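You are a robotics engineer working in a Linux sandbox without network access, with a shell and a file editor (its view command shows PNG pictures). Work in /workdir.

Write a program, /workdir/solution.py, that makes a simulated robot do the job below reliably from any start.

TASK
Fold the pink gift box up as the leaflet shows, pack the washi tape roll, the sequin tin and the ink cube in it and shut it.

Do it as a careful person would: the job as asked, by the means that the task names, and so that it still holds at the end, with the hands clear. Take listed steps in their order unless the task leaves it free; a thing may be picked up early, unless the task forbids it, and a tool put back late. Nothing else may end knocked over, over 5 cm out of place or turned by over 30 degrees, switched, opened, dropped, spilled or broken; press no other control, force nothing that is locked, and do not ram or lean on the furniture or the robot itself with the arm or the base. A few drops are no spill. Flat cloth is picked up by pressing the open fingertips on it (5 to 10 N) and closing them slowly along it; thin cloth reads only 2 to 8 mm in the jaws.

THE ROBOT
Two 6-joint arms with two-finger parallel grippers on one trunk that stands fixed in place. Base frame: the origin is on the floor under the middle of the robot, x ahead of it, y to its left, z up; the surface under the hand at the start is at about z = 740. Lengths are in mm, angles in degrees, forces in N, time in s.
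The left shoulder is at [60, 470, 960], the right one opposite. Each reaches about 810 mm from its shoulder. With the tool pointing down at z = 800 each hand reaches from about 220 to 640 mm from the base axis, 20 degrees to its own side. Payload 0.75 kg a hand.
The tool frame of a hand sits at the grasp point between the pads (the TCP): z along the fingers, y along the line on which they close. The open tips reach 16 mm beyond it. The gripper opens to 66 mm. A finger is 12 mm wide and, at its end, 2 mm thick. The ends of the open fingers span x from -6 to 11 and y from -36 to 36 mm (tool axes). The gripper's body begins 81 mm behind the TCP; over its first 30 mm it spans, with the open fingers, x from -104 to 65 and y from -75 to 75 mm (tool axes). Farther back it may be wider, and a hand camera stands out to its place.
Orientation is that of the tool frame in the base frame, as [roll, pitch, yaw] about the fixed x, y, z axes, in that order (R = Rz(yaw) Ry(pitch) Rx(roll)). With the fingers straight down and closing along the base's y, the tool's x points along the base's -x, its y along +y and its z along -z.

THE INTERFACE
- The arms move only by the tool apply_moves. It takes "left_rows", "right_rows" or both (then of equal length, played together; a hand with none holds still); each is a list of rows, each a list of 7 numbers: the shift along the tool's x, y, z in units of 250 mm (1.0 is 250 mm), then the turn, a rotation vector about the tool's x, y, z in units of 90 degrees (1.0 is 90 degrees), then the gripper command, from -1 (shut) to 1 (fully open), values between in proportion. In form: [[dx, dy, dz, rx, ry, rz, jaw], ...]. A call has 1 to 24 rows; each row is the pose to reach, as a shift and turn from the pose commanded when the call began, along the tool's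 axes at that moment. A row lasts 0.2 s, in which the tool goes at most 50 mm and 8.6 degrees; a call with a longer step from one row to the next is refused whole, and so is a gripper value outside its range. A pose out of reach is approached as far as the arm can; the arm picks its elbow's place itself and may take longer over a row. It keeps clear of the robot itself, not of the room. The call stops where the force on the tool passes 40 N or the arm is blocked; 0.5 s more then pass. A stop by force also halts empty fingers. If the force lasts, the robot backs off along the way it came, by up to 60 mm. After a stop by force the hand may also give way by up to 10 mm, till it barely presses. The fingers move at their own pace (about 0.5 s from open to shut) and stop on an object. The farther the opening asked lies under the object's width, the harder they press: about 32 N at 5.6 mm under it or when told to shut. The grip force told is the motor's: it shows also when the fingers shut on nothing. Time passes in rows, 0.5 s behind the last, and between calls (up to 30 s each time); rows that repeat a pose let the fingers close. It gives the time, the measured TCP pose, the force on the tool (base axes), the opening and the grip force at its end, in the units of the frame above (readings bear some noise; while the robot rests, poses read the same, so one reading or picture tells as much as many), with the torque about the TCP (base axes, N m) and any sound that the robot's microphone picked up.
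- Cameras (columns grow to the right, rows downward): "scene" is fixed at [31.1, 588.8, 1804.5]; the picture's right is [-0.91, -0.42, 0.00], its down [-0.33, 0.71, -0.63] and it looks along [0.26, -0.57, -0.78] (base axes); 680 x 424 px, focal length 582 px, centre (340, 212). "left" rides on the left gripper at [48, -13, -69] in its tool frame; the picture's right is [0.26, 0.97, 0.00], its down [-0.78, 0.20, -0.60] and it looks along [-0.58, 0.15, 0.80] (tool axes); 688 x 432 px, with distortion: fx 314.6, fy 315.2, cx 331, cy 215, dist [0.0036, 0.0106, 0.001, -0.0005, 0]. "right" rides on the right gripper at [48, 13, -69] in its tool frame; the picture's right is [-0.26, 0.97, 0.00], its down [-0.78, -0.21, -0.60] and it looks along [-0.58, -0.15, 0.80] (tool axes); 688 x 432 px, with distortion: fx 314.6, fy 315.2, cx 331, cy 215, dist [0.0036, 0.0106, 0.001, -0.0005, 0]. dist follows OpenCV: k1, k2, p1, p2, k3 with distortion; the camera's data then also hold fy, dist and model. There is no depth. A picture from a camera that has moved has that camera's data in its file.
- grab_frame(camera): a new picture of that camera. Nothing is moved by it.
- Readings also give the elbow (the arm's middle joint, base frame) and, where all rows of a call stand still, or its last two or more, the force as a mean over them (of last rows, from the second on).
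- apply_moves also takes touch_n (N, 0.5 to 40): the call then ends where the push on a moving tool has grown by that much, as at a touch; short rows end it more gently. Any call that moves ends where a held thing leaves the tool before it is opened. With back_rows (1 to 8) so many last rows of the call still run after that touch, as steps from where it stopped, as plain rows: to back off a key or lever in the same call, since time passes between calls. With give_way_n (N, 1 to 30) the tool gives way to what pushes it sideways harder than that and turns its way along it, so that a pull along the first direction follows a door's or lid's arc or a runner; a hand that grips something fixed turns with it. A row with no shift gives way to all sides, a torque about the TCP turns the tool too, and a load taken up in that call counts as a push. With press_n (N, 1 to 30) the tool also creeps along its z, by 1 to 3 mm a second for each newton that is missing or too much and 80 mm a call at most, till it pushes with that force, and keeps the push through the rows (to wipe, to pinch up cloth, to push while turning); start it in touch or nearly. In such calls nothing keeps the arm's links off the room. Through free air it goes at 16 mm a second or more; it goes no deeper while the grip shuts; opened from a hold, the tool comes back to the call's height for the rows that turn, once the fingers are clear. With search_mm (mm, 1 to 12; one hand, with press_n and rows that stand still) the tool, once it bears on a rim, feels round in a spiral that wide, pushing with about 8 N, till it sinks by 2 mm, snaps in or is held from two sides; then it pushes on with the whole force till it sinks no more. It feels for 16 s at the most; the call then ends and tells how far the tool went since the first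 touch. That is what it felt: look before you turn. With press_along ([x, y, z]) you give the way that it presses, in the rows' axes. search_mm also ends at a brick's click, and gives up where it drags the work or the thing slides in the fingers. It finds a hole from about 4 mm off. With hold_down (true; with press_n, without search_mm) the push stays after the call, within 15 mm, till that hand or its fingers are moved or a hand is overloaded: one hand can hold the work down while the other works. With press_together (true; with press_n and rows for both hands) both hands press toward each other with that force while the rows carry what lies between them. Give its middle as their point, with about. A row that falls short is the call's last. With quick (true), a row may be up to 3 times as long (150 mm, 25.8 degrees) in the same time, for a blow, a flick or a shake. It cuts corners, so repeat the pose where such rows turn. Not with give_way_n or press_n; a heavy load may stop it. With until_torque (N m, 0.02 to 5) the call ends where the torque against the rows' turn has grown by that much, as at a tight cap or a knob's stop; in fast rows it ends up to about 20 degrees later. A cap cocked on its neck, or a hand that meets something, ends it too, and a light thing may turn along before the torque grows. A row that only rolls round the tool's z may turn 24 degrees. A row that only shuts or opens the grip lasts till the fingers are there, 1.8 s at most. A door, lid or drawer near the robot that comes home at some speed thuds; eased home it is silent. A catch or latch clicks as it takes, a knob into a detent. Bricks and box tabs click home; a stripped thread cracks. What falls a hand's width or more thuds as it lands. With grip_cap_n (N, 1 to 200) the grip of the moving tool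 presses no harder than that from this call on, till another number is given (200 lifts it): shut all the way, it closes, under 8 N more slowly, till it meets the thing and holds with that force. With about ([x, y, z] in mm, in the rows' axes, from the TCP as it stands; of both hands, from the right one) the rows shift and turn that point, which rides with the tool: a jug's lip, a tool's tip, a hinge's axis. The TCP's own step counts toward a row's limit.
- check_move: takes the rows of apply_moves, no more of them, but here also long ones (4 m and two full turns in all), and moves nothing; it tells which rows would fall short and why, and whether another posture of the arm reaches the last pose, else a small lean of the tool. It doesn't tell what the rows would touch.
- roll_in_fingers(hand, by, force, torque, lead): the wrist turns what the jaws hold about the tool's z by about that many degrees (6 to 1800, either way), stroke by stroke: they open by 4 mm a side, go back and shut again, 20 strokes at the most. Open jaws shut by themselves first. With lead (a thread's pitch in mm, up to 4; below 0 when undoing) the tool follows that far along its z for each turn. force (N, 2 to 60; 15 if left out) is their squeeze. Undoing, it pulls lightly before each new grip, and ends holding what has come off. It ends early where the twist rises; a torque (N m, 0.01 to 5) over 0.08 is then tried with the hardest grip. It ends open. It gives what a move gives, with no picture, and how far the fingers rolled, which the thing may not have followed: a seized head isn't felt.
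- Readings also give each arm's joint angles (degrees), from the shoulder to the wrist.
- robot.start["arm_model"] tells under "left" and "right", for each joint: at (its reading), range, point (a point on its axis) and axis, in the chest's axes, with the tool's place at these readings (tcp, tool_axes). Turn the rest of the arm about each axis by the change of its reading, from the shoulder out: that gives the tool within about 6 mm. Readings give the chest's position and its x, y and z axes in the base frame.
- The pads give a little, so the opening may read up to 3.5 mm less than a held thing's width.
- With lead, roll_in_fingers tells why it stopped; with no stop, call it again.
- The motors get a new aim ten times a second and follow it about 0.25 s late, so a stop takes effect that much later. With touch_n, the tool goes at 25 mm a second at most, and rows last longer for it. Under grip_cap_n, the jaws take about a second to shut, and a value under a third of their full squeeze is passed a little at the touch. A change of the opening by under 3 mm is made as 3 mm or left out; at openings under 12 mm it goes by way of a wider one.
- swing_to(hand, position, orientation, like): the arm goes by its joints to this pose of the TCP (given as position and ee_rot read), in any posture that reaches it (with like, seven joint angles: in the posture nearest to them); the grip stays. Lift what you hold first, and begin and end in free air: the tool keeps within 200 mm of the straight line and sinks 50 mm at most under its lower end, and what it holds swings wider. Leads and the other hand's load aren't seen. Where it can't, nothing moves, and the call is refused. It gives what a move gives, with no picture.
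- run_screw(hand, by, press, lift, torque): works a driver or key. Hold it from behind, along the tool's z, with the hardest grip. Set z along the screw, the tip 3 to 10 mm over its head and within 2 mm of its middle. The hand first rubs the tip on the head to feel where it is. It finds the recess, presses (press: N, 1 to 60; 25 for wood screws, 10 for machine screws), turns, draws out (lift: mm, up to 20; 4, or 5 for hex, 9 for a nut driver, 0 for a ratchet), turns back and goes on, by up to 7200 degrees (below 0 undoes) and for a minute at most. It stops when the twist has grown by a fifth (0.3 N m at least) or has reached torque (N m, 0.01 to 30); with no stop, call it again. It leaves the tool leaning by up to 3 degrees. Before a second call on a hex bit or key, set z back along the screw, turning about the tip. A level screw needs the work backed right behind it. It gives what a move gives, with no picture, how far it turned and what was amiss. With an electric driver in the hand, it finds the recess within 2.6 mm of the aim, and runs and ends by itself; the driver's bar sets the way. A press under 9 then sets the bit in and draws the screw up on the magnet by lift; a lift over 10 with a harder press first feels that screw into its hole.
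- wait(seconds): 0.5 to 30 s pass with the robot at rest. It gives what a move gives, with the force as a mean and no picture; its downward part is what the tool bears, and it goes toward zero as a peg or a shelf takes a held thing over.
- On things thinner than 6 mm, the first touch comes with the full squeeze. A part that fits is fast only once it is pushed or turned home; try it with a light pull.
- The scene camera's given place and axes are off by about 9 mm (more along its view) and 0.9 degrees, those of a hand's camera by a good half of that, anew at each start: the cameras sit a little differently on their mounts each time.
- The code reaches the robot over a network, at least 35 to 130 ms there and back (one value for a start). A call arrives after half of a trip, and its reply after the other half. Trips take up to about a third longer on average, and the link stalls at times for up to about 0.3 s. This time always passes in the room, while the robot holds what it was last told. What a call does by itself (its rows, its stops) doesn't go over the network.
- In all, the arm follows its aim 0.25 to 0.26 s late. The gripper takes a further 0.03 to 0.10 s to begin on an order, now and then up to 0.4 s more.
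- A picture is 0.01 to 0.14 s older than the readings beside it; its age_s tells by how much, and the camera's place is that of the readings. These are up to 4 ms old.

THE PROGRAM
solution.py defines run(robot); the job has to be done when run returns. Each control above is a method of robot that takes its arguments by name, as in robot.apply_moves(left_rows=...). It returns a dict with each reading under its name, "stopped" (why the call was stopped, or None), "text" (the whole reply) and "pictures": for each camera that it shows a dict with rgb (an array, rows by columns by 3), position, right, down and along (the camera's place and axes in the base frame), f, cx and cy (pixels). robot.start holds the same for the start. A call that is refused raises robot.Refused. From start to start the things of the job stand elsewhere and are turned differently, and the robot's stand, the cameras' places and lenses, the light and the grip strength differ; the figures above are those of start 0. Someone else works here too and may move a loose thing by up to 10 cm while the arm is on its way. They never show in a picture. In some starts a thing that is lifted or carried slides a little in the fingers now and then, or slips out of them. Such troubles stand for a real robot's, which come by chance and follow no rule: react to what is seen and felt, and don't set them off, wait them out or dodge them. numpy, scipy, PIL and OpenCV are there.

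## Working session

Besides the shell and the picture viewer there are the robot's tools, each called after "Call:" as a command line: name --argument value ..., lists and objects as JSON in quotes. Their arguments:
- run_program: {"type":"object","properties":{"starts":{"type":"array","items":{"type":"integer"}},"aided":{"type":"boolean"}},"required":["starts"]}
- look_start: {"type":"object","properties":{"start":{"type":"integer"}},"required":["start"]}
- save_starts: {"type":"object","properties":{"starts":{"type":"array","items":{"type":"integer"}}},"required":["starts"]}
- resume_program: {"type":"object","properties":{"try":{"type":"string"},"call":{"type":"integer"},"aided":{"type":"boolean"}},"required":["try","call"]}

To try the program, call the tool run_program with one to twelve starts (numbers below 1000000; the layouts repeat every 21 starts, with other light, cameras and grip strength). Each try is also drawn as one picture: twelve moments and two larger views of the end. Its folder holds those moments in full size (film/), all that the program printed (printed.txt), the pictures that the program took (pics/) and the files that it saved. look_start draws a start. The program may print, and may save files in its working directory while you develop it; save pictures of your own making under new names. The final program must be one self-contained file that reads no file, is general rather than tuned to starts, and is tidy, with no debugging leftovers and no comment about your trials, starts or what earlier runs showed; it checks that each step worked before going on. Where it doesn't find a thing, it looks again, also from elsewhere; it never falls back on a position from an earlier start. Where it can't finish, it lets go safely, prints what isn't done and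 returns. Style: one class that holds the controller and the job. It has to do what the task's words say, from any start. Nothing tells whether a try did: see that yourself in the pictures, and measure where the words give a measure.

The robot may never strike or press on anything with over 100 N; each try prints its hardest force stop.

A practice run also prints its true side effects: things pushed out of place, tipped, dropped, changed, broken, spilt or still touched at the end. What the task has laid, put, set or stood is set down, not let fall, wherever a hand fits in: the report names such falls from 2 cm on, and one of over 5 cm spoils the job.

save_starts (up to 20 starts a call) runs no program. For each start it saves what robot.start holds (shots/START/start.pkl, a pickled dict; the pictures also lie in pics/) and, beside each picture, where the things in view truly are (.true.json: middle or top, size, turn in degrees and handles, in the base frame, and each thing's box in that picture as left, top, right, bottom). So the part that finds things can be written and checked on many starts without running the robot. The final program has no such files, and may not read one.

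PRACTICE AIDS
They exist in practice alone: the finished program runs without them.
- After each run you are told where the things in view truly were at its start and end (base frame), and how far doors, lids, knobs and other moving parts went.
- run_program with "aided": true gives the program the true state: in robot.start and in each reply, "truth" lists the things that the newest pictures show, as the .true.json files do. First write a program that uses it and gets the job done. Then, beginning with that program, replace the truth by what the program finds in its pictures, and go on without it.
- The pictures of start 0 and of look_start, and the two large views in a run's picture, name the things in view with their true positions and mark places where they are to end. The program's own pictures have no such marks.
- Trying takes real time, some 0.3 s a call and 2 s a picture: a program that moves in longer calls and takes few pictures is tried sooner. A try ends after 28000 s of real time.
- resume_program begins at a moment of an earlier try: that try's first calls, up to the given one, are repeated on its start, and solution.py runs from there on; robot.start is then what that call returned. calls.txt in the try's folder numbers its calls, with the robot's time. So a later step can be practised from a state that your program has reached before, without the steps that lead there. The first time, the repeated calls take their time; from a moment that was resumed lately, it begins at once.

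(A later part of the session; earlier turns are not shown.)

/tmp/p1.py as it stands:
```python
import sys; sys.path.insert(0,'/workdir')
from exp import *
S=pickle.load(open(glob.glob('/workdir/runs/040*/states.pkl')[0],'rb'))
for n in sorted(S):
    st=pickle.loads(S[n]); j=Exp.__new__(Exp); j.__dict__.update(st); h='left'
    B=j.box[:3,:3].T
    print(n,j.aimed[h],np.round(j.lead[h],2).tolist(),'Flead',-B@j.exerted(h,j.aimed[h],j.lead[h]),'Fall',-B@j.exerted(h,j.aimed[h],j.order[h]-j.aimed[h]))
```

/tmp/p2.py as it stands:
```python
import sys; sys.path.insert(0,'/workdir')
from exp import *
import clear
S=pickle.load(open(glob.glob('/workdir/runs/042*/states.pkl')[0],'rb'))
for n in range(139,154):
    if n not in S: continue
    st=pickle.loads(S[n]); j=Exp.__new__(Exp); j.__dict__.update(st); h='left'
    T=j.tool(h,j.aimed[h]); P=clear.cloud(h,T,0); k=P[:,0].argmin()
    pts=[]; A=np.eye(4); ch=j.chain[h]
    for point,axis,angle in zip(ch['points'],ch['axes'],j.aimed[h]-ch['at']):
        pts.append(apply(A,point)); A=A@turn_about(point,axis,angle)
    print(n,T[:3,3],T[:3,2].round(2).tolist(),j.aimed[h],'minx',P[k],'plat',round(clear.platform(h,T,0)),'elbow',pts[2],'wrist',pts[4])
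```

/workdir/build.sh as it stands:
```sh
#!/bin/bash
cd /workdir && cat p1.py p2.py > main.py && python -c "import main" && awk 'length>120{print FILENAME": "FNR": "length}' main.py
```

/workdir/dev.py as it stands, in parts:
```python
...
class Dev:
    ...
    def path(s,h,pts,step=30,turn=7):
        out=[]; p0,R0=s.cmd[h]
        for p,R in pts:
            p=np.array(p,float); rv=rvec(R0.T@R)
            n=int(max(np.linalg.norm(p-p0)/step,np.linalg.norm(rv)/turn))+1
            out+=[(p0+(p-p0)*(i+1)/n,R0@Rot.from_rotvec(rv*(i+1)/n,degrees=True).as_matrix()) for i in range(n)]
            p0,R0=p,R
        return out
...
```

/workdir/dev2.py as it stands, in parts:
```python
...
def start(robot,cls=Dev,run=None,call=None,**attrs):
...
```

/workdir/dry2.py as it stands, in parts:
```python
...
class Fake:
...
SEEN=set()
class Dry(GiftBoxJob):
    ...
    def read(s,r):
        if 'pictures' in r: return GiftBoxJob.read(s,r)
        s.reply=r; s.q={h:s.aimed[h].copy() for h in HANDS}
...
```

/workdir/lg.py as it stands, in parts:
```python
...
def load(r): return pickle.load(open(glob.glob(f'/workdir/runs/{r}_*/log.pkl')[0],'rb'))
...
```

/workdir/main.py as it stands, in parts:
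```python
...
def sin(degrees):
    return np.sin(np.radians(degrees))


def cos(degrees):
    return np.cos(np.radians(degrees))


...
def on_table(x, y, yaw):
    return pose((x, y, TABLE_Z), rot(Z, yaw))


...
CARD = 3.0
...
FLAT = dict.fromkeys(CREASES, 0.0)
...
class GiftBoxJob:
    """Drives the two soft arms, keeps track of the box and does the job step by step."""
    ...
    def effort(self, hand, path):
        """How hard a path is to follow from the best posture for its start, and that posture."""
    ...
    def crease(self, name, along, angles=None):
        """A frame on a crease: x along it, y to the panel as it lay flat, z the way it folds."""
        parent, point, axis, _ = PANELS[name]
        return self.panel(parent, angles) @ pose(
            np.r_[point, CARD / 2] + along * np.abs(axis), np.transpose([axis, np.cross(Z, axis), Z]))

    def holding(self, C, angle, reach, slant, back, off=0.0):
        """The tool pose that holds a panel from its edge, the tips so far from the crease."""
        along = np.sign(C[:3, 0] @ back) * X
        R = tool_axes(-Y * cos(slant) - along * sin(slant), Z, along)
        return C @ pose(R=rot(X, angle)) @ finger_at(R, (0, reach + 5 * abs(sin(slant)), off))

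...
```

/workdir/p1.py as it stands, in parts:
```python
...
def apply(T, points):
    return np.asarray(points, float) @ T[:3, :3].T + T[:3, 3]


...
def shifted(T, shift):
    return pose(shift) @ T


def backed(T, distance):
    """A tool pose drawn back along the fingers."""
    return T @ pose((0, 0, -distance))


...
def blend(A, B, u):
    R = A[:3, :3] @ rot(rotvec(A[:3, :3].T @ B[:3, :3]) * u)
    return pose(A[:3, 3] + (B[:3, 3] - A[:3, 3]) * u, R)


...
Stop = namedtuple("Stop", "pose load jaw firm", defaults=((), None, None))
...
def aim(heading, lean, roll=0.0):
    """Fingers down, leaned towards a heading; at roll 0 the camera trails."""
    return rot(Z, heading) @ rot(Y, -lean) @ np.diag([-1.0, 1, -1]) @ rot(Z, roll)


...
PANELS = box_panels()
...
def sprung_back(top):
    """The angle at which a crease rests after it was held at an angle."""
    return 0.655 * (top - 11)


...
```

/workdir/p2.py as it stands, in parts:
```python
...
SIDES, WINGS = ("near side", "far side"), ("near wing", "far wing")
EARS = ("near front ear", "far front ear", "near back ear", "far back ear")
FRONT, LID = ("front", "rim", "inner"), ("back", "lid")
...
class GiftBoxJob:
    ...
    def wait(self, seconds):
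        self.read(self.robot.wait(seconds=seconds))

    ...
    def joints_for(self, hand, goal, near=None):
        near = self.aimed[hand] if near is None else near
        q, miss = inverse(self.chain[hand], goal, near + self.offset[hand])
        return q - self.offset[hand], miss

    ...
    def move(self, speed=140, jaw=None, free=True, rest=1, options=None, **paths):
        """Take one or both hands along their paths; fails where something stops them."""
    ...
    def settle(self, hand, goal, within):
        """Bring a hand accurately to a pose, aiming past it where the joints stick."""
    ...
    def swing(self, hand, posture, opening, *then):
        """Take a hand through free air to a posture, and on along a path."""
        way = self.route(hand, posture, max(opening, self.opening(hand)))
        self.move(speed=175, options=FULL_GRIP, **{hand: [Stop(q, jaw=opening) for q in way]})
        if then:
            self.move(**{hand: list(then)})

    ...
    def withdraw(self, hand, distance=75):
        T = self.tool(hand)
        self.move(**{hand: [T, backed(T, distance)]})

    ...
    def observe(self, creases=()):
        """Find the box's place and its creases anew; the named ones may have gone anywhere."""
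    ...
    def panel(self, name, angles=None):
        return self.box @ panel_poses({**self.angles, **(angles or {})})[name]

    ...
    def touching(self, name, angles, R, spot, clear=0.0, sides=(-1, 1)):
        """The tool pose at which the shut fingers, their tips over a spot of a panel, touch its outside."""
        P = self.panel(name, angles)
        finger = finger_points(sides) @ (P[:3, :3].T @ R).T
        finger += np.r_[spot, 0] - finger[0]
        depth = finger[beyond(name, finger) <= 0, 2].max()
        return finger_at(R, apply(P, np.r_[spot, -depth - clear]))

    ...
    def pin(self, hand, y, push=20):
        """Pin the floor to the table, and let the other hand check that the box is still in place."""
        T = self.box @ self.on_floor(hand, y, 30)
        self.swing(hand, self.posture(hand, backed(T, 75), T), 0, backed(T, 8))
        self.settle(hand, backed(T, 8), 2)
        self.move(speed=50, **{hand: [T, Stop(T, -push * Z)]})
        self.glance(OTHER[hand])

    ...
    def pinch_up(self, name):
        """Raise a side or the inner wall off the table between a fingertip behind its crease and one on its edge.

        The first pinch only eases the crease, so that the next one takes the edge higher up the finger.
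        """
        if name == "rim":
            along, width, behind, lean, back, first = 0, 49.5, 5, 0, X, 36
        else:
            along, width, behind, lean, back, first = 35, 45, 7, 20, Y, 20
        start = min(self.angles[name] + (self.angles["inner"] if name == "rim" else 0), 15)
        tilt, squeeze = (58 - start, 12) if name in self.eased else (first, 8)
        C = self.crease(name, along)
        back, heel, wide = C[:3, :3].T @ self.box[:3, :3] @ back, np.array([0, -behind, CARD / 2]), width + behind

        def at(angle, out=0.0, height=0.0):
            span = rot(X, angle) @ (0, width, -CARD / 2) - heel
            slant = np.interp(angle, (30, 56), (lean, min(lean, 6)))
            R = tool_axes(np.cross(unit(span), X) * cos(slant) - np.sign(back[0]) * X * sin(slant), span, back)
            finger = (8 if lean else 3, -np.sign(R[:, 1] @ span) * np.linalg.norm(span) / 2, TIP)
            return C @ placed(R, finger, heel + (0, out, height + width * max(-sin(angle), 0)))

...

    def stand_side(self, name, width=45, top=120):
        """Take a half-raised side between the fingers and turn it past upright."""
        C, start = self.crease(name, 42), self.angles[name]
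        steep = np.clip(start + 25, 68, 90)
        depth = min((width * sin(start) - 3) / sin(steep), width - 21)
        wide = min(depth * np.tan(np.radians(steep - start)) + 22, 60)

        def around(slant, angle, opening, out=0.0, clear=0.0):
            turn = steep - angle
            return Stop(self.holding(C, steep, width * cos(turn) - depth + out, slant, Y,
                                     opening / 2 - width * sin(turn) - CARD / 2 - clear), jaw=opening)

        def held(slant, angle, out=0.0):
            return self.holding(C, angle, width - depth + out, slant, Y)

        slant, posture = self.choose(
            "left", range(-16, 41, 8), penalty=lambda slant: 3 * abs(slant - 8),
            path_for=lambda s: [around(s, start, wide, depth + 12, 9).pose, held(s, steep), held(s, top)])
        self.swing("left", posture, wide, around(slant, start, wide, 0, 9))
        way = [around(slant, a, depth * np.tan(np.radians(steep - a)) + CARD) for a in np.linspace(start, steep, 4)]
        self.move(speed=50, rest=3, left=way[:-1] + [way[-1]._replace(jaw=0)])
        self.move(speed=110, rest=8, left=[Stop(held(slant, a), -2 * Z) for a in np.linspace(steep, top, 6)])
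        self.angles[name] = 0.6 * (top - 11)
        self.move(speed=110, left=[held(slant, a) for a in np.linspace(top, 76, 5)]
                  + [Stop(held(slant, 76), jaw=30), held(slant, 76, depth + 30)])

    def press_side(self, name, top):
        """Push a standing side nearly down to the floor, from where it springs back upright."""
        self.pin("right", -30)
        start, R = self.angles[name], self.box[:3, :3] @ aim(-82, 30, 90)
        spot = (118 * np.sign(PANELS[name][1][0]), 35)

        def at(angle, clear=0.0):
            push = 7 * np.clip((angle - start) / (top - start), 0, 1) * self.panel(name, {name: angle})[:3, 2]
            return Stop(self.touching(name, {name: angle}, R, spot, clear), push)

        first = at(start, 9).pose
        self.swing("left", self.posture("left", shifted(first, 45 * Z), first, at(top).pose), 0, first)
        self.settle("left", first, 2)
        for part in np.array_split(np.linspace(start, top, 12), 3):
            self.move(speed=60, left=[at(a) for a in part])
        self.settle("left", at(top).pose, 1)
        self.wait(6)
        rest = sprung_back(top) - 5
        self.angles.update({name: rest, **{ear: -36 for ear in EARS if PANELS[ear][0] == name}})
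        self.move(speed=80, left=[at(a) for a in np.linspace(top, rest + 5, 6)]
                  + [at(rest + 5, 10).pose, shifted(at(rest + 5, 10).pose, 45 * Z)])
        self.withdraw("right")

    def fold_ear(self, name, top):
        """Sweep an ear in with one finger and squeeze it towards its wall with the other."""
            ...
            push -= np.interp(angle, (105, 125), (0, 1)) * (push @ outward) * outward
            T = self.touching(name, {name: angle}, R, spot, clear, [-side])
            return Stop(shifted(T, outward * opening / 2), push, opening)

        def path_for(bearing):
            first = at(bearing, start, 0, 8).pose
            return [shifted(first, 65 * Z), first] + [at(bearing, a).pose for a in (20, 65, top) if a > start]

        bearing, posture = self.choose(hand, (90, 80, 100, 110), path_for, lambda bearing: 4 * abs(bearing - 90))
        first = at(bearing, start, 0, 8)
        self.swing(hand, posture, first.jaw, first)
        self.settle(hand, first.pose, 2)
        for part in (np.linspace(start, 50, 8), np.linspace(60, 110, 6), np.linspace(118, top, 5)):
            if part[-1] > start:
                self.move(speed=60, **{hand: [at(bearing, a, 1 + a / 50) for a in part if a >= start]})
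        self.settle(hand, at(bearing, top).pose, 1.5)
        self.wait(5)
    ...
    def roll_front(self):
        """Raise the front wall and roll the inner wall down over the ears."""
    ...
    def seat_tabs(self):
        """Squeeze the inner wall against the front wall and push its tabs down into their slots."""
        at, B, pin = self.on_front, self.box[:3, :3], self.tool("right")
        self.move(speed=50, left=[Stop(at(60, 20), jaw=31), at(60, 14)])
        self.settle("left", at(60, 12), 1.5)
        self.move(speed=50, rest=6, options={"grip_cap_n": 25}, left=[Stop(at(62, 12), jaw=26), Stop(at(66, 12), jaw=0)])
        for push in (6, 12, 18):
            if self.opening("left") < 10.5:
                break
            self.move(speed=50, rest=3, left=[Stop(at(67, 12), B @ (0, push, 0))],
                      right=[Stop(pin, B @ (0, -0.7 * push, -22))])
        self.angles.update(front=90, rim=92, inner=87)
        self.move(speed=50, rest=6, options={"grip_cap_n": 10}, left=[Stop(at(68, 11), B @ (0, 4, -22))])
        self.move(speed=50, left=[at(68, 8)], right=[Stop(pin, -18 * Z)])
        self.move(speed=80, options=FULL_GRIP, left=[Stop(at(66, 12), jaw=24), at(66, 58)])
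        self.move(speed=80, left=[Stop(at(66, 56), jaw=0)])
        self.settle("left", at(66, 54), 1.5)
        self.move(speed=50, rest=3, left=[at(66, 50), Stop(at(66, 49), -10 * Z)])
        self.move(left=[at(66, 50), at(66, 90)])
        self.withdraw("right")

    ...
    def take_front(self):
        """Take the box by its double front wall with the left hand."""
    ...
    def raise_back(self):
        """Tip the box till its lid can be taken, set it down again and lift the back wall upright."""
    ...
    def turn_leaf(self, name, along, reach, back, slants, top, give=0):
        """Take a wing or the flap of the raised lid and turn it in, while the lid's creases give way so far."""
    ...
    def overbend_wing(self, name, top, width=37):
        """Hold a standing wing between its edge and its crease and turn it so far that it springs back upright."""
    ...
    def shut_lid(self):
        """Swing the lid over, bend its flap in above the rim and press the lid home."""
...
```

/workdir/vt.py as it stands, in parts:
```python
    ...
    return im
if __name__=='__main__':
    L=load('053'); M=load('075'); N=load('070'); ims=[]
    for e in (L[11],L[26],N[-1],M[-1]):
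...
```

```bash
cd /workdir && cat dev2.py && cat dry2.py
```

```text
"""dev wrapper: logs estimates against the truth, saves states for resuming"""
import pickle,time,glob,sys,traceback
import main
from main import *
np.set_printoptions(precision=1,suppress=True,linewidth=200)
TN={n:'pink gift box '+{'front':'front wall','rim':'wall top','inner':'inner wall','back':'back wall','flap':'lid flap'}.get(n,n).replace(' wing',' lid wing').replace('near','right').replace('far','left') for n in CREASES}
def sh(n): return {'front':'FW','rim':'RIM','inner':'IN','back':'BW','lid':'LID','flap':'FLAP'}.get(n) or n[0]+''.join(w[0].upper() for w in n.split()[1:])
class Wrap:
    def __init__(s,r,n=0): s.r=r; s.start=r.start; s.Refused=r.Refused; s.n=n; s.truth={}; s.got(r.start)
    def got(s,o):
        T=o.get('truth')
        if T is not None:
            for t in (T if isinstance(T,list) else T['things']): s.truth[t['name']]=dict(t,n=s.n)
    def __getattr__(s,k):
        f=getattr(s.r,k)
        def g(**a):
            s.n+=1; o=f(**a); s.got(o); return o
        return g
STATES={}; LOG=[]
class Dev(GiftBoxJob):
    last={}; watch=()
    def true_angles(s,since=0): return {n:s.robot.truth[TN[n]]['now'] for n in CREASES if TN[n] in s.robot.truth and s.robot.truth[TN[n]]['n']>=since}
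    def true_place(s):
        t=s.robot.truth.get('pink gift box')
        return None if t is None else np.r_[t['centre'][:2],t['yaw']%360-180]
    def note(s): STATES[s.robot.n]=pickle.dumps({k:v for k,v in s.__dict__.items() if k not in('robot','reply','q')})
    def dump(s): pickle.dump(LOG,open('log.pkl','wb')); pickle.dump(STATES,open('states.pkl','wb'))
    def look(s,h):
        v=GiftBoxJob.look(s,h); v['n']=s.robot.n
        LOG.append(dict(n=s.robot.n,view={k:x for k,x in v.items() if k not in('light','shown','votes','colour','layers','coarse')},cam=s.camera(v),box=s.box,angles=dict(s.angles),truth=dict(s.robot.truth),tools={k:s.tool(k) for k in HANDS}))
        return v
    def fit(s,views,creases=()):
        LOG[-1]['fit']=([v['n'] for v in views],tuple(creases))
        ok=GiftBoxJob.fit(s,views,creases)
        if not ok: print(f'  #{s.robot.n} FIT FAILED',s.true_place(),place_of(s.box))
        return ok
    def calibrate(s,views):
        t=time.time(); ok=GiftBoxJob.calibrate(s,views); tp=s.true_place()
        s.gauge=np.zeros(3) if tp is None else place_of(s.box)-tp
        print(f'#{s.robot.n} cal',ok,place_of(s.box),'gauge',s.gauge,'offs',*s.offset.values(),f'{time.time()-t:.0f}s'); return ok
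    def report(s,tag,creases=(),since=0):
        T=s.true_angles(since); tp=s.true_place(); out=[]
        for n in CREASES:
            t=T.get(n)
            if n in creases or (t is not None and (abs(t-s.angles[n])>4 or abs(t-s.last.get(n,0))>3)):
                out.append(f"{sh(n)}{s.angles[n]:.0f}"+(f"({t:.0f})" if t is not None else ''))
        s.last={**s.last,**T}
        d='' if tp is None else place_of(s.box)-tp-s.gauge
        d='' if tp is None or np.abs(d).max()<2.5 else f'ERR{d}'
        print(f"#{s.robot.n} t{s.reply['clock']:.0f} {tag}:",place_of(s.box).round().astype(int),d,*out)
    def take(s,title,creases,action):
        s.note(); n0=s.robot.n; s.title=title
        try: GiftBoxJob.take(s,title,creases,action)
        finally: s.report(f'{title} (from {n0})',creases,s.robot.n-6)
        if title.startswith('pack'): print('   packed',{k[:4]:v for k,v in s.packed.items()},'true',{n[:4]:apply(inv(s.box),np.array(s.robot.truth[n]['centre'])+np.r_[s.gauge[:2],0]) for n in THINGS if n in s.robot.truth})
        s.note()
        if title in s.until: raise SystemExit
    until=()
    def back_off(s):
        print(f'  at #{s.robot.n}',traceback.extract_tb(sys.exc_info()[2])[1].name if sys.exc_info()[2] else '',[f'{f.name}:{f.lineno}' for f in traceback.extract_tb(sys.exc_info()[2])[1:4]] if sys.exc_info()[2] else '')
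        GiftBoxJob.back_off(s)
    def tell(s,tag,h,cam=None):
        n=s.robot.n; r=s.reply; b=s.box[:3,:3].T
        if cam: s.look(cam)
        T=s.true_angles(n+1); out=[f'{sh(k)}{t:.0f}' for k,t in T.items() if abs(t-s.last.get(k,0))>1.2]; s.last={**s.last,**{k:t for k,t in T.items() if abs(t-s.last.get(k,0))>1.2}}
        print(f'  #{n}',tag,h[0],apply(inv(s.box)@s.tool(h),(3,0,TIP)).round().astype(int).tolist(),'F',(b@r[h+'_contact_force']).round().astype(int).tolist(),'op',r[h+'_opening'],round(r[h+'_grip_force']),*out,*([s.true_place(),s.robot.truth['pink gift box']['tilt']] if cam else []),*[l for l in r['text'].split('\n') if 'heard' in l])
    def move(s,*a,**k):
        try: GiftBoxJob.move(s,*a,**k)
        finally:
            f=sys._getframe(1)
            if f.f_code.co_name in s.watch:
                for h in HANDS:
                    if h in k: s.tell(f'{f.f_code.co_name}:{f.f_lineno}',h,s.watch[f.f_code.co_name] if h==[x for x in HANDS if x in k][-1] else None)
def start(robot,cls=Dev,run=None,call=None,**attrs):
    if run is None: j=cls(Wrap(robot))
    else:
        j=cls.__new__(cls); j.robot=Wrap(robot,call); j.q={}
        j.__dict__.update(pickle.loads(pickle.load(open(glob.glob(f'/workdir/runs/{run}_*/states.pkl')[0],'rb'))[call]))
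        c=j.clicks; j.read(robot.start); j.clicks=c; j.until=(); j.watch=()
    j.__dict__.update(attrs); t=time.time()
    try: j.work()
    except SystemExit: pass
    finally: j.dump(); print(f'real {time.time()-t:.0f}s cpu {time.process_time():.0f}s')
"""kinematic dry run of main.py: python dry2.py start [seed] [first title]"""
import sys,pickle,json,glob,inspect as I
sys.path.insert(0,'/workdir')
import main,clear; from main import *
np.set_printoptions(precision=1,suppress=True,linewidth=200)
S=int(sys.argv[1]); seed=int(sys.argv[2]) if len(sys.argv)>2 else 0; rng=np.random.default_rng(seed)
st=pickle.load(open(f'/workdir/shots/{S}/start.pkl','rb'))
TR={t['name']:t for f in glob.glob(f'/workdir/shots/{S}/pics/*.true.json') for t in (lambda T:T if isinstance(T,list) else T['things'])(json.load(open(f)))}
def where(): return '<'.join([f'{f.function}:{f.lineno}' for f in I.stack()[2:] if f.filename.endswith('main.py') and f.function not in('move','<lambda>','take','work','<dictcomp>','plan')][:2])
class Fake:
    Refused=RuntimeError
    def __init__(s): s.start=st; s.t=0; s.n=0
    def apply_moves(s,**k):
        s.n+=1
        for h in HANDS:
            if h+'_rows' in k:
                R=np.vstack([np.zeros(7),k[h+'_rows']])
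                for a,b in zip(R,R[1:]):
                    d=np.linalg.norm(a[:3]-b[:3])*250; an=np.linalg.norm(rotvec(rot(a[3:6]*90).T@rot(b[3:6]*90)))
                    if d>50 or an>8.6: print('ROW TOO LONG',h,d,an,where())
                n=len(R)-1
        s.t+=.2*n+.5; return dict(stopped=None,text='')
    def wait(s,seconds): s.t+=seconds; return dict(stopped=None,text='')
SEEN=set()
class Dry(GiftBoxJob):
    title=''; creases=()
    def read(s,r):
        if 'pictures' in r: return GiftBoxJob.read(s,r)
        s.reply=r; s.q={h:s.aimed[h].copy() for h in HANDS}
    def opening(s,h):
        if s.jaw[h]>=6: return s.jaw[h]
        fs=[f.function for f in I.stack()[1:6]]
        if h=='left' and (s.handle is not None or 'take_front' in fs or 'seat_tabs' in fs): return 8.7
        if 'pinch_up' in fs: return 45
        if 'overbend_wing' in fs: return 35
        if h=='right' and s.title.startswith('pack') : return THINGS[s.title[9:]].width-2
        return 0
    def look(s,h): return dict(hand=h,q=s.q[h],opening=66)
    def fit(s,views,creases=()): return True
    def calibrate(s,v): return True
    def crowding(s,*a): return 0
    def spot_thing(s,v,name):
        if name not in TR: return np.array([340,-320,0.]),False
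        return np.r_[TR[name]['centre'][:2],TR[name]['yaw']],False
    def take_stock(s):
        GiftBoxJob.take_stock(s); s.packed[s.title[9:]]=np.array(THINGS[s.title[9:]].spot)
    def take(s,title,creases,action):
        s.title,s.creases=title,creases; print('--',title,place_of(s.box).round()) if '-v' in sys.argv else 0
        GiftBoxJob.take(s,title,creases,action)
        if 'roll' in title: s.clicks=2
        if seed and ('slide' in title or s.clicks<2) and 'move' not in title or 'move' in title and seed:
            base=FOR_WALLS if s.clicks<2 else place_of(s.box); k=(11,11,5.5) if s.clicks<2 else (4,4,2)
            s.box=on_table(*(base+rng.choice([-1,1],3)*k))
            if s.handle is not None: s.handle=inv(s.box)@s.tool('left')
    def route(s,h,goal,op):
        way=GiftBoxJob.route(s,h,goal,op); return way
    def plan(s,h,path,speed):
        steps=GiftBoxJob.plan(s,h,path,speed); o=OTHER[h]; W={}; other=clear.cloud(o,s.tool(o,s.aimed[o]),s.jaw[o])
        w=where(); free=w.startswith('swing')
        for q,_,_,jaw in steps[::2]+steps[-1:]:
            T=s.tool(h,q); P=clear.cloud(h,T,jaw)
            if T[2,3]<950 and not ('slide_to' in w or 'bring' in w or (h=='left' and s.handle is not None) or 'raise_back' in w and not free):
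                for k,v in clear.clearance(h,T,jaw,s.box,s.angles,() if free else s.creases).items():
                    if v<((1.5 if free else -1) if k[0]=='finger' else 5): W[k]=min(v,W.get(k,99))
            Q=P[P[:,1]<-245]
            if len(Q) and Q[:,2].min()<772 and not s.title.startswith('pack'): W['items','']=min(Q[:,2].min()-760,W.get(('items',''),99))
            for k,d,lim in ((('body',''),clear.platform(h,T,jaw),10),(('hand','hand'),clear.apart(other,P),20),(('leaflet',''),(0.87*(590+0.57*(P[:,2]-740)-P[:,0])).min(),5)):
                if d<lim: W[k]=min(d,W.get(k,99))
        Q=np.array([x[0] for x in steps])
        if Q[:,2].min()<30: W['elbow','']=Q[:,2].min()
        if Q[:,4].min()<3: W['pitch','']=Q[:,4].min()
        if W and (w,s.title,tuple(W)) not in SEEN: SEEN.add((w,s.title,tuple(W))); print('!',s.title,'|',w,h[0],clear.worst(W,4))
        return steps
    def back_off(s): print('FAILED in',s.title,place_of(s.box),[f'{f.name}:{f.lineno}' for f in __import__('traceback').extract_tb(sys.exc_info()[2])[1:4]]); raise SystemExit
F=Fake(); j=Dry(F)
t=TR['pink gift box']; main.find_blank=lambda *a:(np.r_[t['centre'][:2],t['yaw']%360-180],1)
j.work(); print('dry ok',round(F.t),'s',F.n,'calls')
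```

```bash
cd /workdir && grep -n "def " job.py && sed -n '/def grip_and_turn/,/def press_over/p' job.py
```

```text
5:def sin(degrees):
9:def cos(degrees):
13:def tool_axes(fingers, closing, back):
21:def placed(R, on_tool, point):
26:def finger_points(sides=(-1, 1)):
33:    def bring(self, goal):
54:    def trace(self, tag, *hands):
57:    def crease(self, name, along=0.0, angles={}):
63:    def pinch_up(self, hand, name, along, width, behind, lean, back, tilt, squeeze):
70:        def at(angle, out=0.0, height=0.0):
77:        def pressed(angle, push, inward, out=0.0):
104:    def holding(self, C, angle, reach, slant, back, off=0.0):
111:    def grip_and_turn(self, hand, name, along, width, back, top):
117:        def around(slant, angle, opening, out=0.0, clear=0.0):
122:        def held(slant, angle, out=0.0):
141:    def press_over(self, hand, name, spot, R, top, force):
145:        def at(angle, clear=0.0):
162:    def hold_floor(self, hand, y, push, x=0.0, lean=30):
171:    def withdraw(self, hand, distance=75):
175:    def panel(self, name, angles):
178:    def touching(self, name, angles, R, spot, clear=0.0, sides=(-1, 1)):
186:    def fold_ear(self, hand, name, top):
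191:        def at(bearing, angle, force=0.0, clear=0.0):
207:        def approach(bearing):
227:    def roll_front(self):
231:        def axes(lean):
234:        def shape(front, roll):
238:        def pushing(front, roll, reach, lean, opening, force, clear=0.0):
245:        def astride(roll, reach, force, spare):
265:        def gripping(y, z):
294:    def take_front(self):
306:    def slide_to(self, goal):
313:    def raise_back(self, goal):
315:        def tipped(angle):
318:        def held(slant, box, back, lid, flap, out=0.0):
346:    def turn_leaf(self, name, along, reach, back, slants, top, give=(0, 0)):
351:        def held(slant, angle, out=0.0):
373:    def overbend(self, name, along, width, back, slants, top):
377:        def held(slant, angle, out=0.0):
397:    def let_go_of_front(self):
401:    def pack(self, centre, yaw, width, square, spot):
403:        def grasp(way):
406:        def laid(way):
437:    def at_rim(self, y, z):
440:    def pushing_lid(self, back, lid, clear=0.0, reach=None):
447:    def shut_lid(self):
463:        def astride(lid, flap, clear=0.0):
470:        def pressing(lid):
475:        def behind(clear):
    def grip_and_turn(self, hand, name, along, width, back, top):
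        """Take a half-raised panel between the fingers and turn it to an angle, from which it springs back."""
        C, start = self.crease(name, along), self.angles[name]
        steep, rest = np.clip(start + 25, 68, 90), max(0.6 * (top - 11), start)
        depth = min((width * sin(start) - 3) / sin(steep), width - 21)

        def around(slant, angle, opening, out=0.0, clear=0.0):
            turn = steep - angle
            return Stop(self.holding(C, steep, width * cos(turn) - depth + out, slant, back,
                                     opening / 2 - width * sin(turn) - CARD / 2 - clear), jaw=opening)

        def held(slant, angle, out=0.0):
            return self.holding(C, angle, width - depth + out, slant, back)

        wide = min(depth * np.tan(np.radians(steep - start)) + 22, 60)
        slant, posture = self.choose(
            hand, range(-16, 41, 8), penalty=lambda slant: 3 * abs(slant - 8),
            path_for=lambda slant: [around(slant, start, wide, depth + 12, 9).pose, held(slant, steep), held(slant, top)])
        print("!", name, "slant", slant, posture)
        self.move(**{hand: [Stop(posture, jaw=wide), around(slant, start, wide, 0, 9)]})
        way = [around(slant, a, depth * np.tan(np.radians(steep - a)) + CARD) for a in np.linspace(start, steep, 4)]
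        self.move(speed=50, rest=3, options=dict(grip_cap_n=200), **{hand: way[:-1] + [way[-1]._replace(jaw=0)]})
        self.trace("closed", hand)
        self.move(speed=110, rest=8, **{hand: [Stop(held(slant, a), -2 * Z) for a in np.linspace(steep, top, 6)]})
        self.trace("turned", hand)
        last = max(rest, 76)
        self.move(speed=110, **{hand: [held(slant, a) for a in np.linspace(top, last, 5)]
                                + [Stop(held(slant, last), jaw=30), held(slant, last, depth + 30)]})
        self.angles[name] = rest

    def press_over(self, hand, name, spot, R, top, force):
```

```bash
cd /workdir && time python dry2.py 3 0 -v
```

```text
-- lift the near side [416.  35.  -1.]
-- lift the near side [416.  35.  -1.]
-- lift the far side [416.  35.  -1.]
-- lift the far side [416.  35.  -1.]
-- stand the far side up [416.  35.  -1.]
Trying to stand the far side up: the left hand cannot reach [540.  67. 793.].
FAILED in stand the far side up [416.  35.  -1.] ['<lambda>:1559', 'stand_side:1132', 'choose:732']
real	0m5.351s
user	0m5.440s
sys	0m0.090s
```

```bash
cd /workdir && cat > f1.py <<'EOF'
import sys,pickle
sys.path.insert(0,'/workdir')
from main import *
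np.set_printoptions(precision=0,suppress=True,linewidth=200)
class R: start=pickle.load(open('shots/3/start.pkl','rb'))
j=GiftBoxJob(R)
def test(name,place,along=42,start=26,top=120,width=45,slants=range(-16,57,8)):
    j.box=on_table(*place); j.angles=dict(FLAT)
    C=j.crease(name,along); steep=np.clip(start+25,68,90); depth=min((width*sin(start)-3)/sin(steep),width-21)
    wide=min(depth*np.tan(np.radians(steep-start))+22,60)
    def around(slant,angle,opening,out=0.,clear=0.):
        turn=steep-angle
        return j.holding(C,steep,width*cos(turn)-depth+out,slant,Y,opening/2-width*sin(turn)-CARD/2-clear)
    def held(slant,angle,out=0.): return j.holding(C,angle,width-depth+out,slant,Y)
    out=[]
    for s in slants:
        c,q=j.effort('left',[around(s,start,wide,depth+12,9),held(s,steep),held(s,top)])
        out.append(f'{s}:{c:.0f}/{q[2]:.0f}' if q is not None else '-')
    print(name,place,*out)
for pl in ((416,35,-1),(411,47,5),(413,50,2),(400,50,2),(400,60,2),(400,70,2),(390,60,2),(400,60,10),(400,60,-6)):
    test('far side',pl)
for pl in ((413,50,2),(400,60,2),(390,60,2),(380,60,2)):
    test('near side',pl)
EOF
python f1.py
```

```text
far side (416, 35, -1) - - - - - - - - - -
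far side (411, 47, 5) - - - - - - - - - -
far side (413, 50, 2) - - - - - - - - - -
far side (400, 50, 2) - - - - - - - - - -
far side (400, 60, 2) - - - - - - - - - -
far side (400, 70, 2) - - - - - 24:786/36 - - - -
far side (390, 60, 2) - - - - - 24:761/39 - - - -
far side (400, 60, 10) - - - - 16:496/40 24:579/52 - - - -
far side (400, 60, -6) - - - - - - - - - -
near side (413, 50, 2) -16:391/88 -8:318/96 0:337/104 8:366/111 16:412/118 24:669/124 - - - -
near side (400, 60, 2) -16:299/92 -8:315/100 0:339/108 8:373/115 16:427/121 24:779/127 - - - -
near side (390, 60, 2) -16:295/93 -8:312/101 0:338/109 8:374/116 16:527/122 24:1025/128 - - - -
near side (380, 60, 2) -16:493/94 -8:391/102 0:415/109 8:496/116 16:854/123 24:1429/129 - - - -
```

```bash
cd /workdir && grep -h "slant" runs/05[2-4]*/printed.txt | head; cat >> f1.py <<'EOF'
print(j.chain['left']['limits'])
def trace(name,place,slant,along=42,start=26,top=120,width=45):
    j.box=on_table(*place); j.angles=dict(FLAT)
    C=j.crease(name,along); steep=np.clip(start+25,68,90); depth=min((width*sin(start)-3)/sin(steep),width-21)
    wide=min(depth*np.tan(np.radians(steep-start))+22,60)
    def around(slant,angle,opening,out=0.,clear=0.):
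        turn=steep-angle
        return j.holding(C,steep,width*cos(turn)-depth+out,slant,Y,opening/2-width*sin(turn)-CARD/2-clear)
    def held(slant,angle,out=0.): return j.holding(C,angle,width-depth+out,slant,Y)
    q=np.array([55, 30, 70, 0, 40, 0.0])
    for T in [around(slant,start,wide,depth+12,9)]+[held(slant,a) for a in (68,80,95,110,120)]:
        q,m=j.joints_for('left',T,q); print(slant,q,round(m,1),np.linalg.norm(apply(T,(0,0,-200))-(60,470,960)).round())
for s in (24,40,56): trace('far side',(411,47,5),s)
EOF
python f1.py | tail -26
```

```text
! far side slant 45 [  22.4   58.6   57.6 -126.4  -66.   102.9]
! near side slant 17 [ 67.4  24.2 116.5 -44.4  24.1  18.6]
! far side slant 45 [  22.5   59.5   57.9 -126.   -65.2  101.9]
! near side slant 17 [ 66.7  26.  115.2 -45.1  23.5  18.8]
near side (390, 60, 2) -16:295/93 -8:312/101 0:338/109 8:374/116 16:527/122 24:1025/128 - - - -
near side (380, 60, 2) -16:493/94 -8:391/102 0:415/109 8:496/116 16:854/123 24:1429/129 - - - -
[[-172.  172.]
 [-101.   67.]
 [  19.  175.]
 [-172.  172.]
 [-102.  123.]
 [-172.  172.]]
24 [ 28.  67.  27.  32.  87. -56.] 43.6 602.0
24 [ 29.  63.  45.  33.  78. -60.] 0.0 579.0
24 [ 32.  52.  64.  29.  60. -65.] 0.0 542.0
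24 [ 36.  43.  81.  24.  38. -67.] 0.0 496.0
24 [ 41.  38.  94.  12.  17. -59.] 0.0 453.0
24 [ 44.  37. 101. -47.   6.  -2.] 0.0 430.0
40 [ 24.  61.  53.  48.  70. -72.] 0.0 566.0
40 [ 25.  57.  64.  51.  65. -76.] 0.0 543.0
40 [ 28.  49.  77.  52.  51. -87.] 0.0 509.0
40 [  31.   42.   91.   61.   33. -104.] 0.0 466.0
40 [  35.   39.  102.   91.   19. -142.] 0.0 427.0
40 [  38.   38.  107.  135.   17. -172.] 61.0 405.0
56 [ 21.  58.  67.  69.  64. -91.] 0.0 536.0
56 [ 22.  56.  75.  72.  61. -96.] 0.0 514.0
56 [  24.   50.   85.   78.   52. -112.] 0.0 486.0
56 [  26.   46.   95.   91.   43. -136.] 0.0 451.0
56 [  29.   43.  104.  112.   39. -167.] 0.0 419.0
56 [  31.   43.  108.  128.   40. -172.] 59.9 402.0
```

```bash
cd /workdir && python - <<'EOF'
s=open('p2.py').read()
old=s[s.index('    def stand_side(self'):s.index('    def press_side(self')]
new='''    def stand_side(self, name, width=45):
        """Take a half-raised side between the fingers and turn it past upright."""
        C, start = self.crease(name, 42), self.angles[name]
        steep = np.clip(start + 25, 68, 90)
        depth = min((width * sin(start) - 3) / sin(steep), width - 21)
        wide = min(depth * np.tan(np.radians(steep - start)) + 22, 60)

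        def around(slant, angle, opening, clear=0.0):
            turn = steep - angle
            return Stop(self.holding(C, steep, width * cos(turn) - depth, slant, Y,
                                     opening / 2 - width * sin(turn) - CARD / 2 - clear), jaw=opening)

        def held(slant, angle):
            return self.holding(C, angle, width - depth, slant, Y)

        def path_for(way):
            return [backed(around(way[0], start, wide, 9).pose, depth + 18), held(way[0], steep), held(*way)]

        (slant, top), posture = self.choose("left", [(s, top) for s in range(-8, 49, 8) for top in (120, 110)],
                                            path_for, lambda way: 3 * abs(way[0] - 8) - 15 * way[1])
        self.swing("left", posture, wide, around(slant, start, wide, 9))
        way = [around(slant, a, depth * np.tan(np.radians(steep - a)) + CARD) for a in np.linspace(start, steep, 4)]
        self.move(speed=50, rest=3, left=way[:-1] + [way[-1]._replace(jaw=0)])
        self.move(speed=110, rest=12, left=[Stop(held(slant, a), -2 * Z) for a in np.linspace(steep, top, 6)])
        self.angles[name] = 0.6 * (top - 11)
        self.move(speed=110, left=[held(slant, a) for a in np.linspace(top, 76, 5)]
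                  + [Stop(held(slant, 76), jaw=30), backed(held(slant, 76), depth + 35)])

'''
s=s.replace(old,new)
s=s.replace('''        self.move(speed=50, rest=6, options={"grip_cap_n": 25}, left=[Stop(at(62, 12), jaw=26), Stop(at(66, 12), jaw=0)])
''','''        self.move(speed=50, rest=6, options={"grip_cap_n": 25},
                  left=[Stop(at(62, 12), jaw=26), Stop(at(66, 12), jaw=0)])
''')
open('p2.py','w').write(s)
# split dry2 into an importable part
d=open('dry2.py').read()
i=d.index('F=Fake(); j=Dry(F)')
open('dry2.py','w').write(d[:i]+"if __name__=='__main__':\n"+''.join('    '+l+'\n' for l in d[i:].splitlines()))
EOF
./build.sh; cat > feas.py <<'EOF'
"""python feas.py 3 0 step [step..]: feasibility of steps over box places"""
import sys,io,contextlib,itertools
from multiprocessing import Pool
from dry2 import *
import dry2
def A(**k):
    a=dict(FLAT)
    for n,v in k.items():
        for m in {'s':SIDES,'e':EARS,'w':WINGS}.get(n,[n]): a[m]=v
    return a
UP=dict(s=90,e=92,front=90,rim=92,inner=87)
ST={'pn':(A(),lambda j:j.pinch_up('near side'),['near side']),'pf':(A(),lambda j:j.pinch_up('far side'),['far side']),
 'pn2':(A(s=5),lambda j:(j.eased.add('near side'),j.pinch_up('near side')),['near side']),'pf2':(A(s=5),lambda j:(j.eased.add('far side'),j.pinch_up('far side')),['far side']),
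 'sn':(A(s=26),lambda j:j.stand_side('near side'),['near side']),'sf':(A(s=26),lambda j:j.stand_side('far side'),['far side']),
 'qn':(A(s=62),lambda j:j.press_side('near side',163),['near side','near front ear','near back ear']),'qf':(A(s=62),lambda j:j.press_side('far side',163),['far side','far front ear','far back ear']),
 **{'e'+str(i):(A(s=92,e=-36),lambda j,e=e:j.fold_ear(e,160),[e]) for i,e in enumerate(EARS)},
 'pi':(A(s=90,e=92),lambda j:(j.eased.add('rim'),j.pinch_up('rim')),FRONT),'roll':(A(s=90,e=92,rim=21),lambda j:j.roll_front(),FRONT),
 'tf':(A(**UP),lambda j:j.take_front(),FRONT),
 'rb':(A(**UP),lambda j:(j.take_front(),j.raise_back()),FRONT+LID+('flap',)),
 **{'w'+str(i):(A(**UP,back=44,lid=8),lambda j,w=w:(j.take_front(),j.turn_leaf(w,-205,15,-Y,(55,),122)),FRONT+(w,)) for i,w in enumerate(WINGS)},
 **{'o'+str(i):(A(**UP,back=44,lid=8,w=72),lambda j,w=w:(j.take_front(),j.overbend_wing(w,161)),FRONT+(w,)) for i,w in enumerate(WINGS)},
 'fl':(A(**UP,back=44,lid=8,w=92),lambda j:(j.take_front(),j.turn_leaf('flap',-10,14,-X,range(20,51,10),112,12)),FRONT+LID+('flap',)),
 'shut':(A(**UP,back=46,lid=10,w=92,flap=62),lambda j:j.shut_lid(),FRONT+LID+WINGS+('flap',)),
}
def one(a):
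    k,pl=a; j=Dry(Fake()); j.box=on_table(*pl); j.angles,f,j.creases=dict(ST[k][0]),ST[k][1],ST[k][2]; SEEN.clear(); o=io.StringIO(); ch=[]
    c0=j.choose
    def choose(h,cs,*a,**kw):
        r=c0(h,cs,*a,**kw)
        if len(cs)>1: ch.append(r[0])
        return r
    j.choose=choose
    with contextlib.redirect_stdout(io.StringIO()): j.observe()
    with contextlib.redirect_stdout(o):
        try: f(j); r='ok'
        except Failed as e: r='FAIL '+str(e)
    return k,pl,r,ch,[l.split('|')[1] for l in o.getvalue().splitlines() if '|' in l]
def run(keys,places,warn=True):
    with Pool(2) as P:
        for k,pl,r,ch,W in P.imap(one,[(k,p) for k in keys for p in places]):
            if warn or r!='ok': print(k,pl,r,*ch,*(W if warn else []))
def corners(c,d): return [tuple(c)]+[tuple(int(v) for v in np.array(c)+np.array(s)*d) for s in itertools.product((-1,1),repeat=3)]
if __name__=='__main__':
    a=sys.argv[3:]; c=eval(a[0]); d=eval(a[1])
    run(a[2].split(','),corners(c,d) if d else [c],'-w' in a)
EOF
time python feas.py 3 0 413,50,2 11,11,5 sf,sn -w
```

```text
sf (413, 50, 2) ok (40, 110)
sf (402, 39, -3) ok (48, 110)
sf (402, 39, 7) ok (24, 110)
sf (402, 61, -3) ok (48, 110)
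sf (402, 61, 7) ok (24, 110)
sf (424, 39, -3) FAIL the left hand cannot reach [552.  64. 796.]
sf (424, 39, 7) ok (40, 110)
sf (424, 61, -3) FAIL the left hand cannot reach [552.  86. 796.]
sf (424, 61, 7) ok (32, 110)
sn (413, 50, 2) ok (0, 120)  swing:877<stand_side:1137 l [('body/', 7)]
sn (402, 39, -3) ok (0, 120)  swing:875<stand_side:1137 l [('body/', 8)]  swing:877<stand_side:1137 l [('body/', 0)]  stand_side:1139 l [('body/', 6)]
sn (402, 39, 7) ok (0, 120)  swing:875<stand_side:1137 l [('body/', 3)]  swing:877<stand_side:1137 l [('body/', 0)]  stand_side:1139 l [('body/', 0)]
sn (402, 61, -3) ok (0, 120)  swing:875<stand_side:1137 l [('body/', 8)]  swing:877<stand_side:1137 l [('body/', 0)]  stand_side:1139 l [('body/', 6)]
sn (402, 61, 7) ok (0, 120)  swing:875<stand_side:1137 l [('body/', 3)]  swing:877<stand_side:1137 l [('body/', 0)]  stand_side:1139 l [('body/', 0)]
sn (424, 39, -3) ok (8, 120)
sn (424, 39, 7) ok (0, 120)
sn (424, 61, -3) ok (8, 120)
sn (424, 61, 7) ok (0, 120)
real	0m10.410s
user	0m19.783s
sys	0m0.105s
```

```bash
cd /workdir && cat > f2.py <<'EOF'
from feas import *
keys='pn2,pf2,sn,sf,qn,qf,e0,e1,e2,e3,pi,roll'.split(',')
places=[(x,y,w) for x in (405,418,431) for y in (35,65) for w in (-2,4,10)]
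with Pool(2) as P: R=P.map(one,[(k,p) for p in places for k in keys])
import re
for i,p in enumerate(places):
    out=[]
    for k,pl,r,ch,W in R[i*len(keys):(i+1)*len(keys)]:
        w={}
        for l in W:
            for a,b in re.findall(r"\('([^']*)', (-?\d+)\)",l):
                if not a.startswith('finger'): w[a]=min(int(b),w.get(a,99))
        if r!='ok': out.append(k+':FAIL')
        elif w: out.append(k+':'+','.join(f'{a.strip("/")}{b}' for a,b in w.items()))
    print(p,*out)
EOF
time python f2.py 3 0
```

```text
(405, 35, -2) sn:body2 qn:FAIL pi:FAIL
(405, 35, 4) sn:body0 pi:FAIL
(405, 35, 10) sn:body0 e0:body2 pi:FAIL
(405, 65, -2) sn:body2 qn:FAIL
(405, 65, 4) sn:body0,hand/hand7 qn:FAIL
(405, 65, 10) sn:body0 e0:body2 e3:FAIL
(418, 35, -2) sf:FAIL qn:FAIL e1:leaflet-6 pi:FAIL
(418, 35, 4) sn:body10 e3:leaflet4 pi:FAIL
(418, 35, 10) sn:body5 e3:FAIL pi:FAIL
(418, 65, -2) sf:leaflet2 qn:FAIL e1:leaflet-6
(418, 65, 4) sn:body10 qn:FAIL
(418, 65, 10) sn:body5 e3:FAIL
(431, 35, -2) pf2:FAIL sf:FAIL qn:FAIL e1:leaflet-5 e3:leaflet2 pi:FAIL
(431, 35, 4) sf:leaflet2 e1:leaflet-1 e3:leaflet1 pi:FAIL
(431, 35, 10) e3:FAIL pi:FAIL
(431, 65, -2) sf:FAIL qn:FAIL e1:leaflet-5 pi:FAIL
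(431, 65, 4) sf:leaflet3 qn:FAIL e1:leaflet-1 e3:FAIL pi:FAIL
(431, 65, 10) e3:FAIL pi:FAIL
real	2m1.443s
user	3m59.604s
sys	0m0.330s
```

```bash
cd /workdir && cat > f3.py <<'EOF'
from feas import *
def why(k,pl):
    j=Dry(Fake()); j.box=on_table(*pl); j.angles,f,j.creases=dict(ST[k][0]),ST[k][1],ST[k][2]; j.observe()
    e0=j.effort
    def effort(h,path):
        r=e0(h,path)
        if r[1] is None:
            q,_=j.joints_for(h,path[0],np.array([55,30,70,0,40,0.]))
            if q[4]<0: q,_=j.joints_for(h,path[0],q*[1,1,1,1,-1,1]+[0,0,0,-180*np.sign(q[3]),0,-180*np.sign(q[5])])
            out=[]
            for T in [path[0]]+[blend(a,b,u) for a,b in zip(path,path[1:]) for u in np.linspace(0,1,int(gap(a,b)[1]/12)+2)[1:]]:
                q,m=j.joints_for(h,T,q); out.append(f'{q.round().astype(int)}{m:.0f}')
            print('  ',h,*out)
        return r
    j.effort=effort; print(k,pl)
    try: f(j)
    except Failed as e: print(e)
for a in sys.argv[3:]: why(a.split(':')[0],eval(a.split(':')[1]))
EOF
python f3.py 3 0 qn:418,35,-2 qn:418,65,4 pi:418,35,4 pi:431,65,4 e3:418,65,10
```

```text
!  | swing:875<look_at:924 r [('hand/hand', 14)]
qn (418, 35, -2)
   left [  52   21  116   45   22 -161]0 [  52   28  117   60   18 -172]20 [  44   35  104   50   25 -172]2
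the left hand cannot reach [297.  82. 822.]
qn (418, 65, 4)
   left [  52   19  121   46   18 -157]0 [  52   26  122   69   13 -172]31 [  44   32  111   56   20 -172]11
the left hand cannot reach [293.  99. 822.]
pi (418, 35, 4)
   left [  39   29   96    4   52 -139]0 [  40   37   96    3   44 -139]0 [  43   41   87   -6   57 -129]0 [  46   47   77  -12   71 -124]0 [  49   54   65  -17   85 -122]0 [  51   63   51  -22  100 -122]0 [  53   67   34  -28  116 -125]59
the left hand cannot reach [405. 177. 818.]
pi (431, 65, 4)
   left [  35   28   98    4   51 -144]0 [  35   36   98    3   44 -143]0 [  40   40   90   -7   55 -132]0 [  43   45   81  -13   68 -126]0 [  46   51   71  -19   81 -124]0 [  48   59   59  -23   95 -123]0 [  50   67   44  -29  110 -125]14
the left hand cannot reach [418. 207. 818.]
e3 (418, 65, 10)
   right [ 30  67  19  49  79 -71]92 [ 30  67  22  53  67 -87]175 [  30   67   50   60   59 -102]0 [  32   65   55   62   56 -103]0 [ 37  67  41  58  56 -93]49
   right [ 29  67  19  56 101 172]400 [ 29  67  19  54  81 172]408 [ 30  67  32  51  73 172]349 [ 32  67  37  53  69 172]334 [ 37  67  20  45  72 172]420
   right [ 32  67  21  49  62 -74]57 [ 32  67  23  52  57 -80]64 [  30   61   63   67   48 -104]0 [  33   59   67   70   45 -106]0 [ 38  65  55  64  43 -94]0
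   right [ 33  65  39  51  47 -73]0 [ 33  67  38  56  44 -80]68 [  32   57   72   76   37 -107]0 [  35   55   77   80   35 -110]0 [ 40  60  64  72  32 -96]0
the right hand cannot reach [569.  -2. 831.]
```

```bash
cd /workdir && python - <<'EOF'
s=open('p2.py').read()
old=s[s.index('    def press_side(self'):s.index('    def fold_ear(self')]
new='''    def press_side(self, name, top):
        """Push a standing side nearly down to the floor, from where it springs back upright."""
        self.pin("right", -30)
        start, spot = self.angles[name], (118 * np.sign(PANELS[name][1][0]), 35)

        def at(R, angle, clear=0.0):
            push = 7 * np.clip((angle - start) / (top - start), 0, 1) * self.panel(name, {name: angle})[:3, 2]
            return Stop(self.touching(name, {name: angle}, R, spot, clear), push)

        R, posture = self.choose("left", [self.box[:3, :3] @ aim(-82, 30, roll) for roll in (90, -90)], lambda R: [
            shifted(at(R, start, 9).pose, 45 * Z), at(R, start).pose, at(R, top).pose])
        self.swing("left", posture, 0, at(R, start, 9))
        self.settle("left", at(R, start, 9).pose, 2)
        for part in np.array_split(np.linspace(start, top, 12), 3):
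            self.move(speed=60, left=[at(R, a) for a in part])
        self.settle("left", at(R, top).pose, 1)
        self.wait(6)
        rest = sprung_back(top) - 5
        self.angles.update({name: rest, **{ear: -36 for ear in EARS if PANELS[ear][0] == name}})
        last = at(R, rest + 5, 10).pose
        self.move(speed=80, left=[at(R, a) for a in np.linspace(top, rest + 5, 6)] + [last, shifted(last, 45 * Z)])
        self.withdraw("right")

'''
s=s.replace(old,new)
s=s.replace('''            along, width, behind, lean, back, first = 0, 49.5, 5, 0, X, 36
        else:
            along, width, behind, lean, back, first = 35, 45, 7, 20, Y, 20''','''            along, width, behind, lean, back, first, most = 0, 49.5, 5, 0, X, 36, 44
        else:
            along, width, behind, lean, back, first, most = 35, 45, 7, 20, Y, 20, 54''')
s=s.replace("tilt, squeeze = (58 - start, 12) if","tilt, squeeze = (min(58 - start, most), 12) if")
s=s.replace("self.choose(hand, (90, 80, 100, 110), path_for, lambda bearing: 4 * abs(bearing - 90))","self.choose(hand, range(80, 121, 10), path_for, lambda bearing: 4 * abs(bearing - 90))")
open('p2.py','w').write(s)
EOF
./build.sh; sed -i 's/^places=.*/places=eval(sys.argv[3])/; s/^keys=.*/keys=sys.argv[4].split(",")/' f2.py; sed -n '/def platform/,/^def /p' clear.py; time python f2.py 3 0 "[(x,y,w) for x in (405,418,431) for y in (35,60) for w in (-2,4,10)]" pn2,pf2,sn,sf,qn,qf,e0,e1,e2,e3,pi,roll
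```

```text
def platform(hand,T,op,xp=200,zp=825):
    P=cloud(hand,T,op); return np.hypot(np.maximum(P[:,0]-xp,0),np.maximum(P[:,2]-zp,0)).min()
(405, 35, -2) sn:body2
(405, 35, 4) sn:body0
(405, 35, 10) sn:body0
(405, 60, -2) sn:body2
(405, 60, 4) sn:body0
(405, 60, 10) sn:body0
(418, 35, -2) sf:FAIL e1:leaflet-6
(418, 35, 4) sn:body10 e3:leaflet4
(418, 35, 10) sn:body5
(418, 60, -2) sf:FAIL e1:leaflet-6
(418, 60, 4) sn:body10
(418, 60, 10) sn:body5
(431, 35, -2) pf2:FAIL sf:FAIL e1:leaflet-5 e3:leaflet2
(431, 35, 4) sf:leaflet2 e1:leaflet-1 e3:leaflet1
(431, 35, 10) e3:leaflet-3
(431, 60, -2) sf:FAIL e1:leaflet-5
(431, 60, 4) sf:leaflet3 e1:leaflet-1 e3:leaflet2
(431, 60, 10) e3:FAIL
real	2m19.716s
user	4m35.222s
sys	0m0.350s
```

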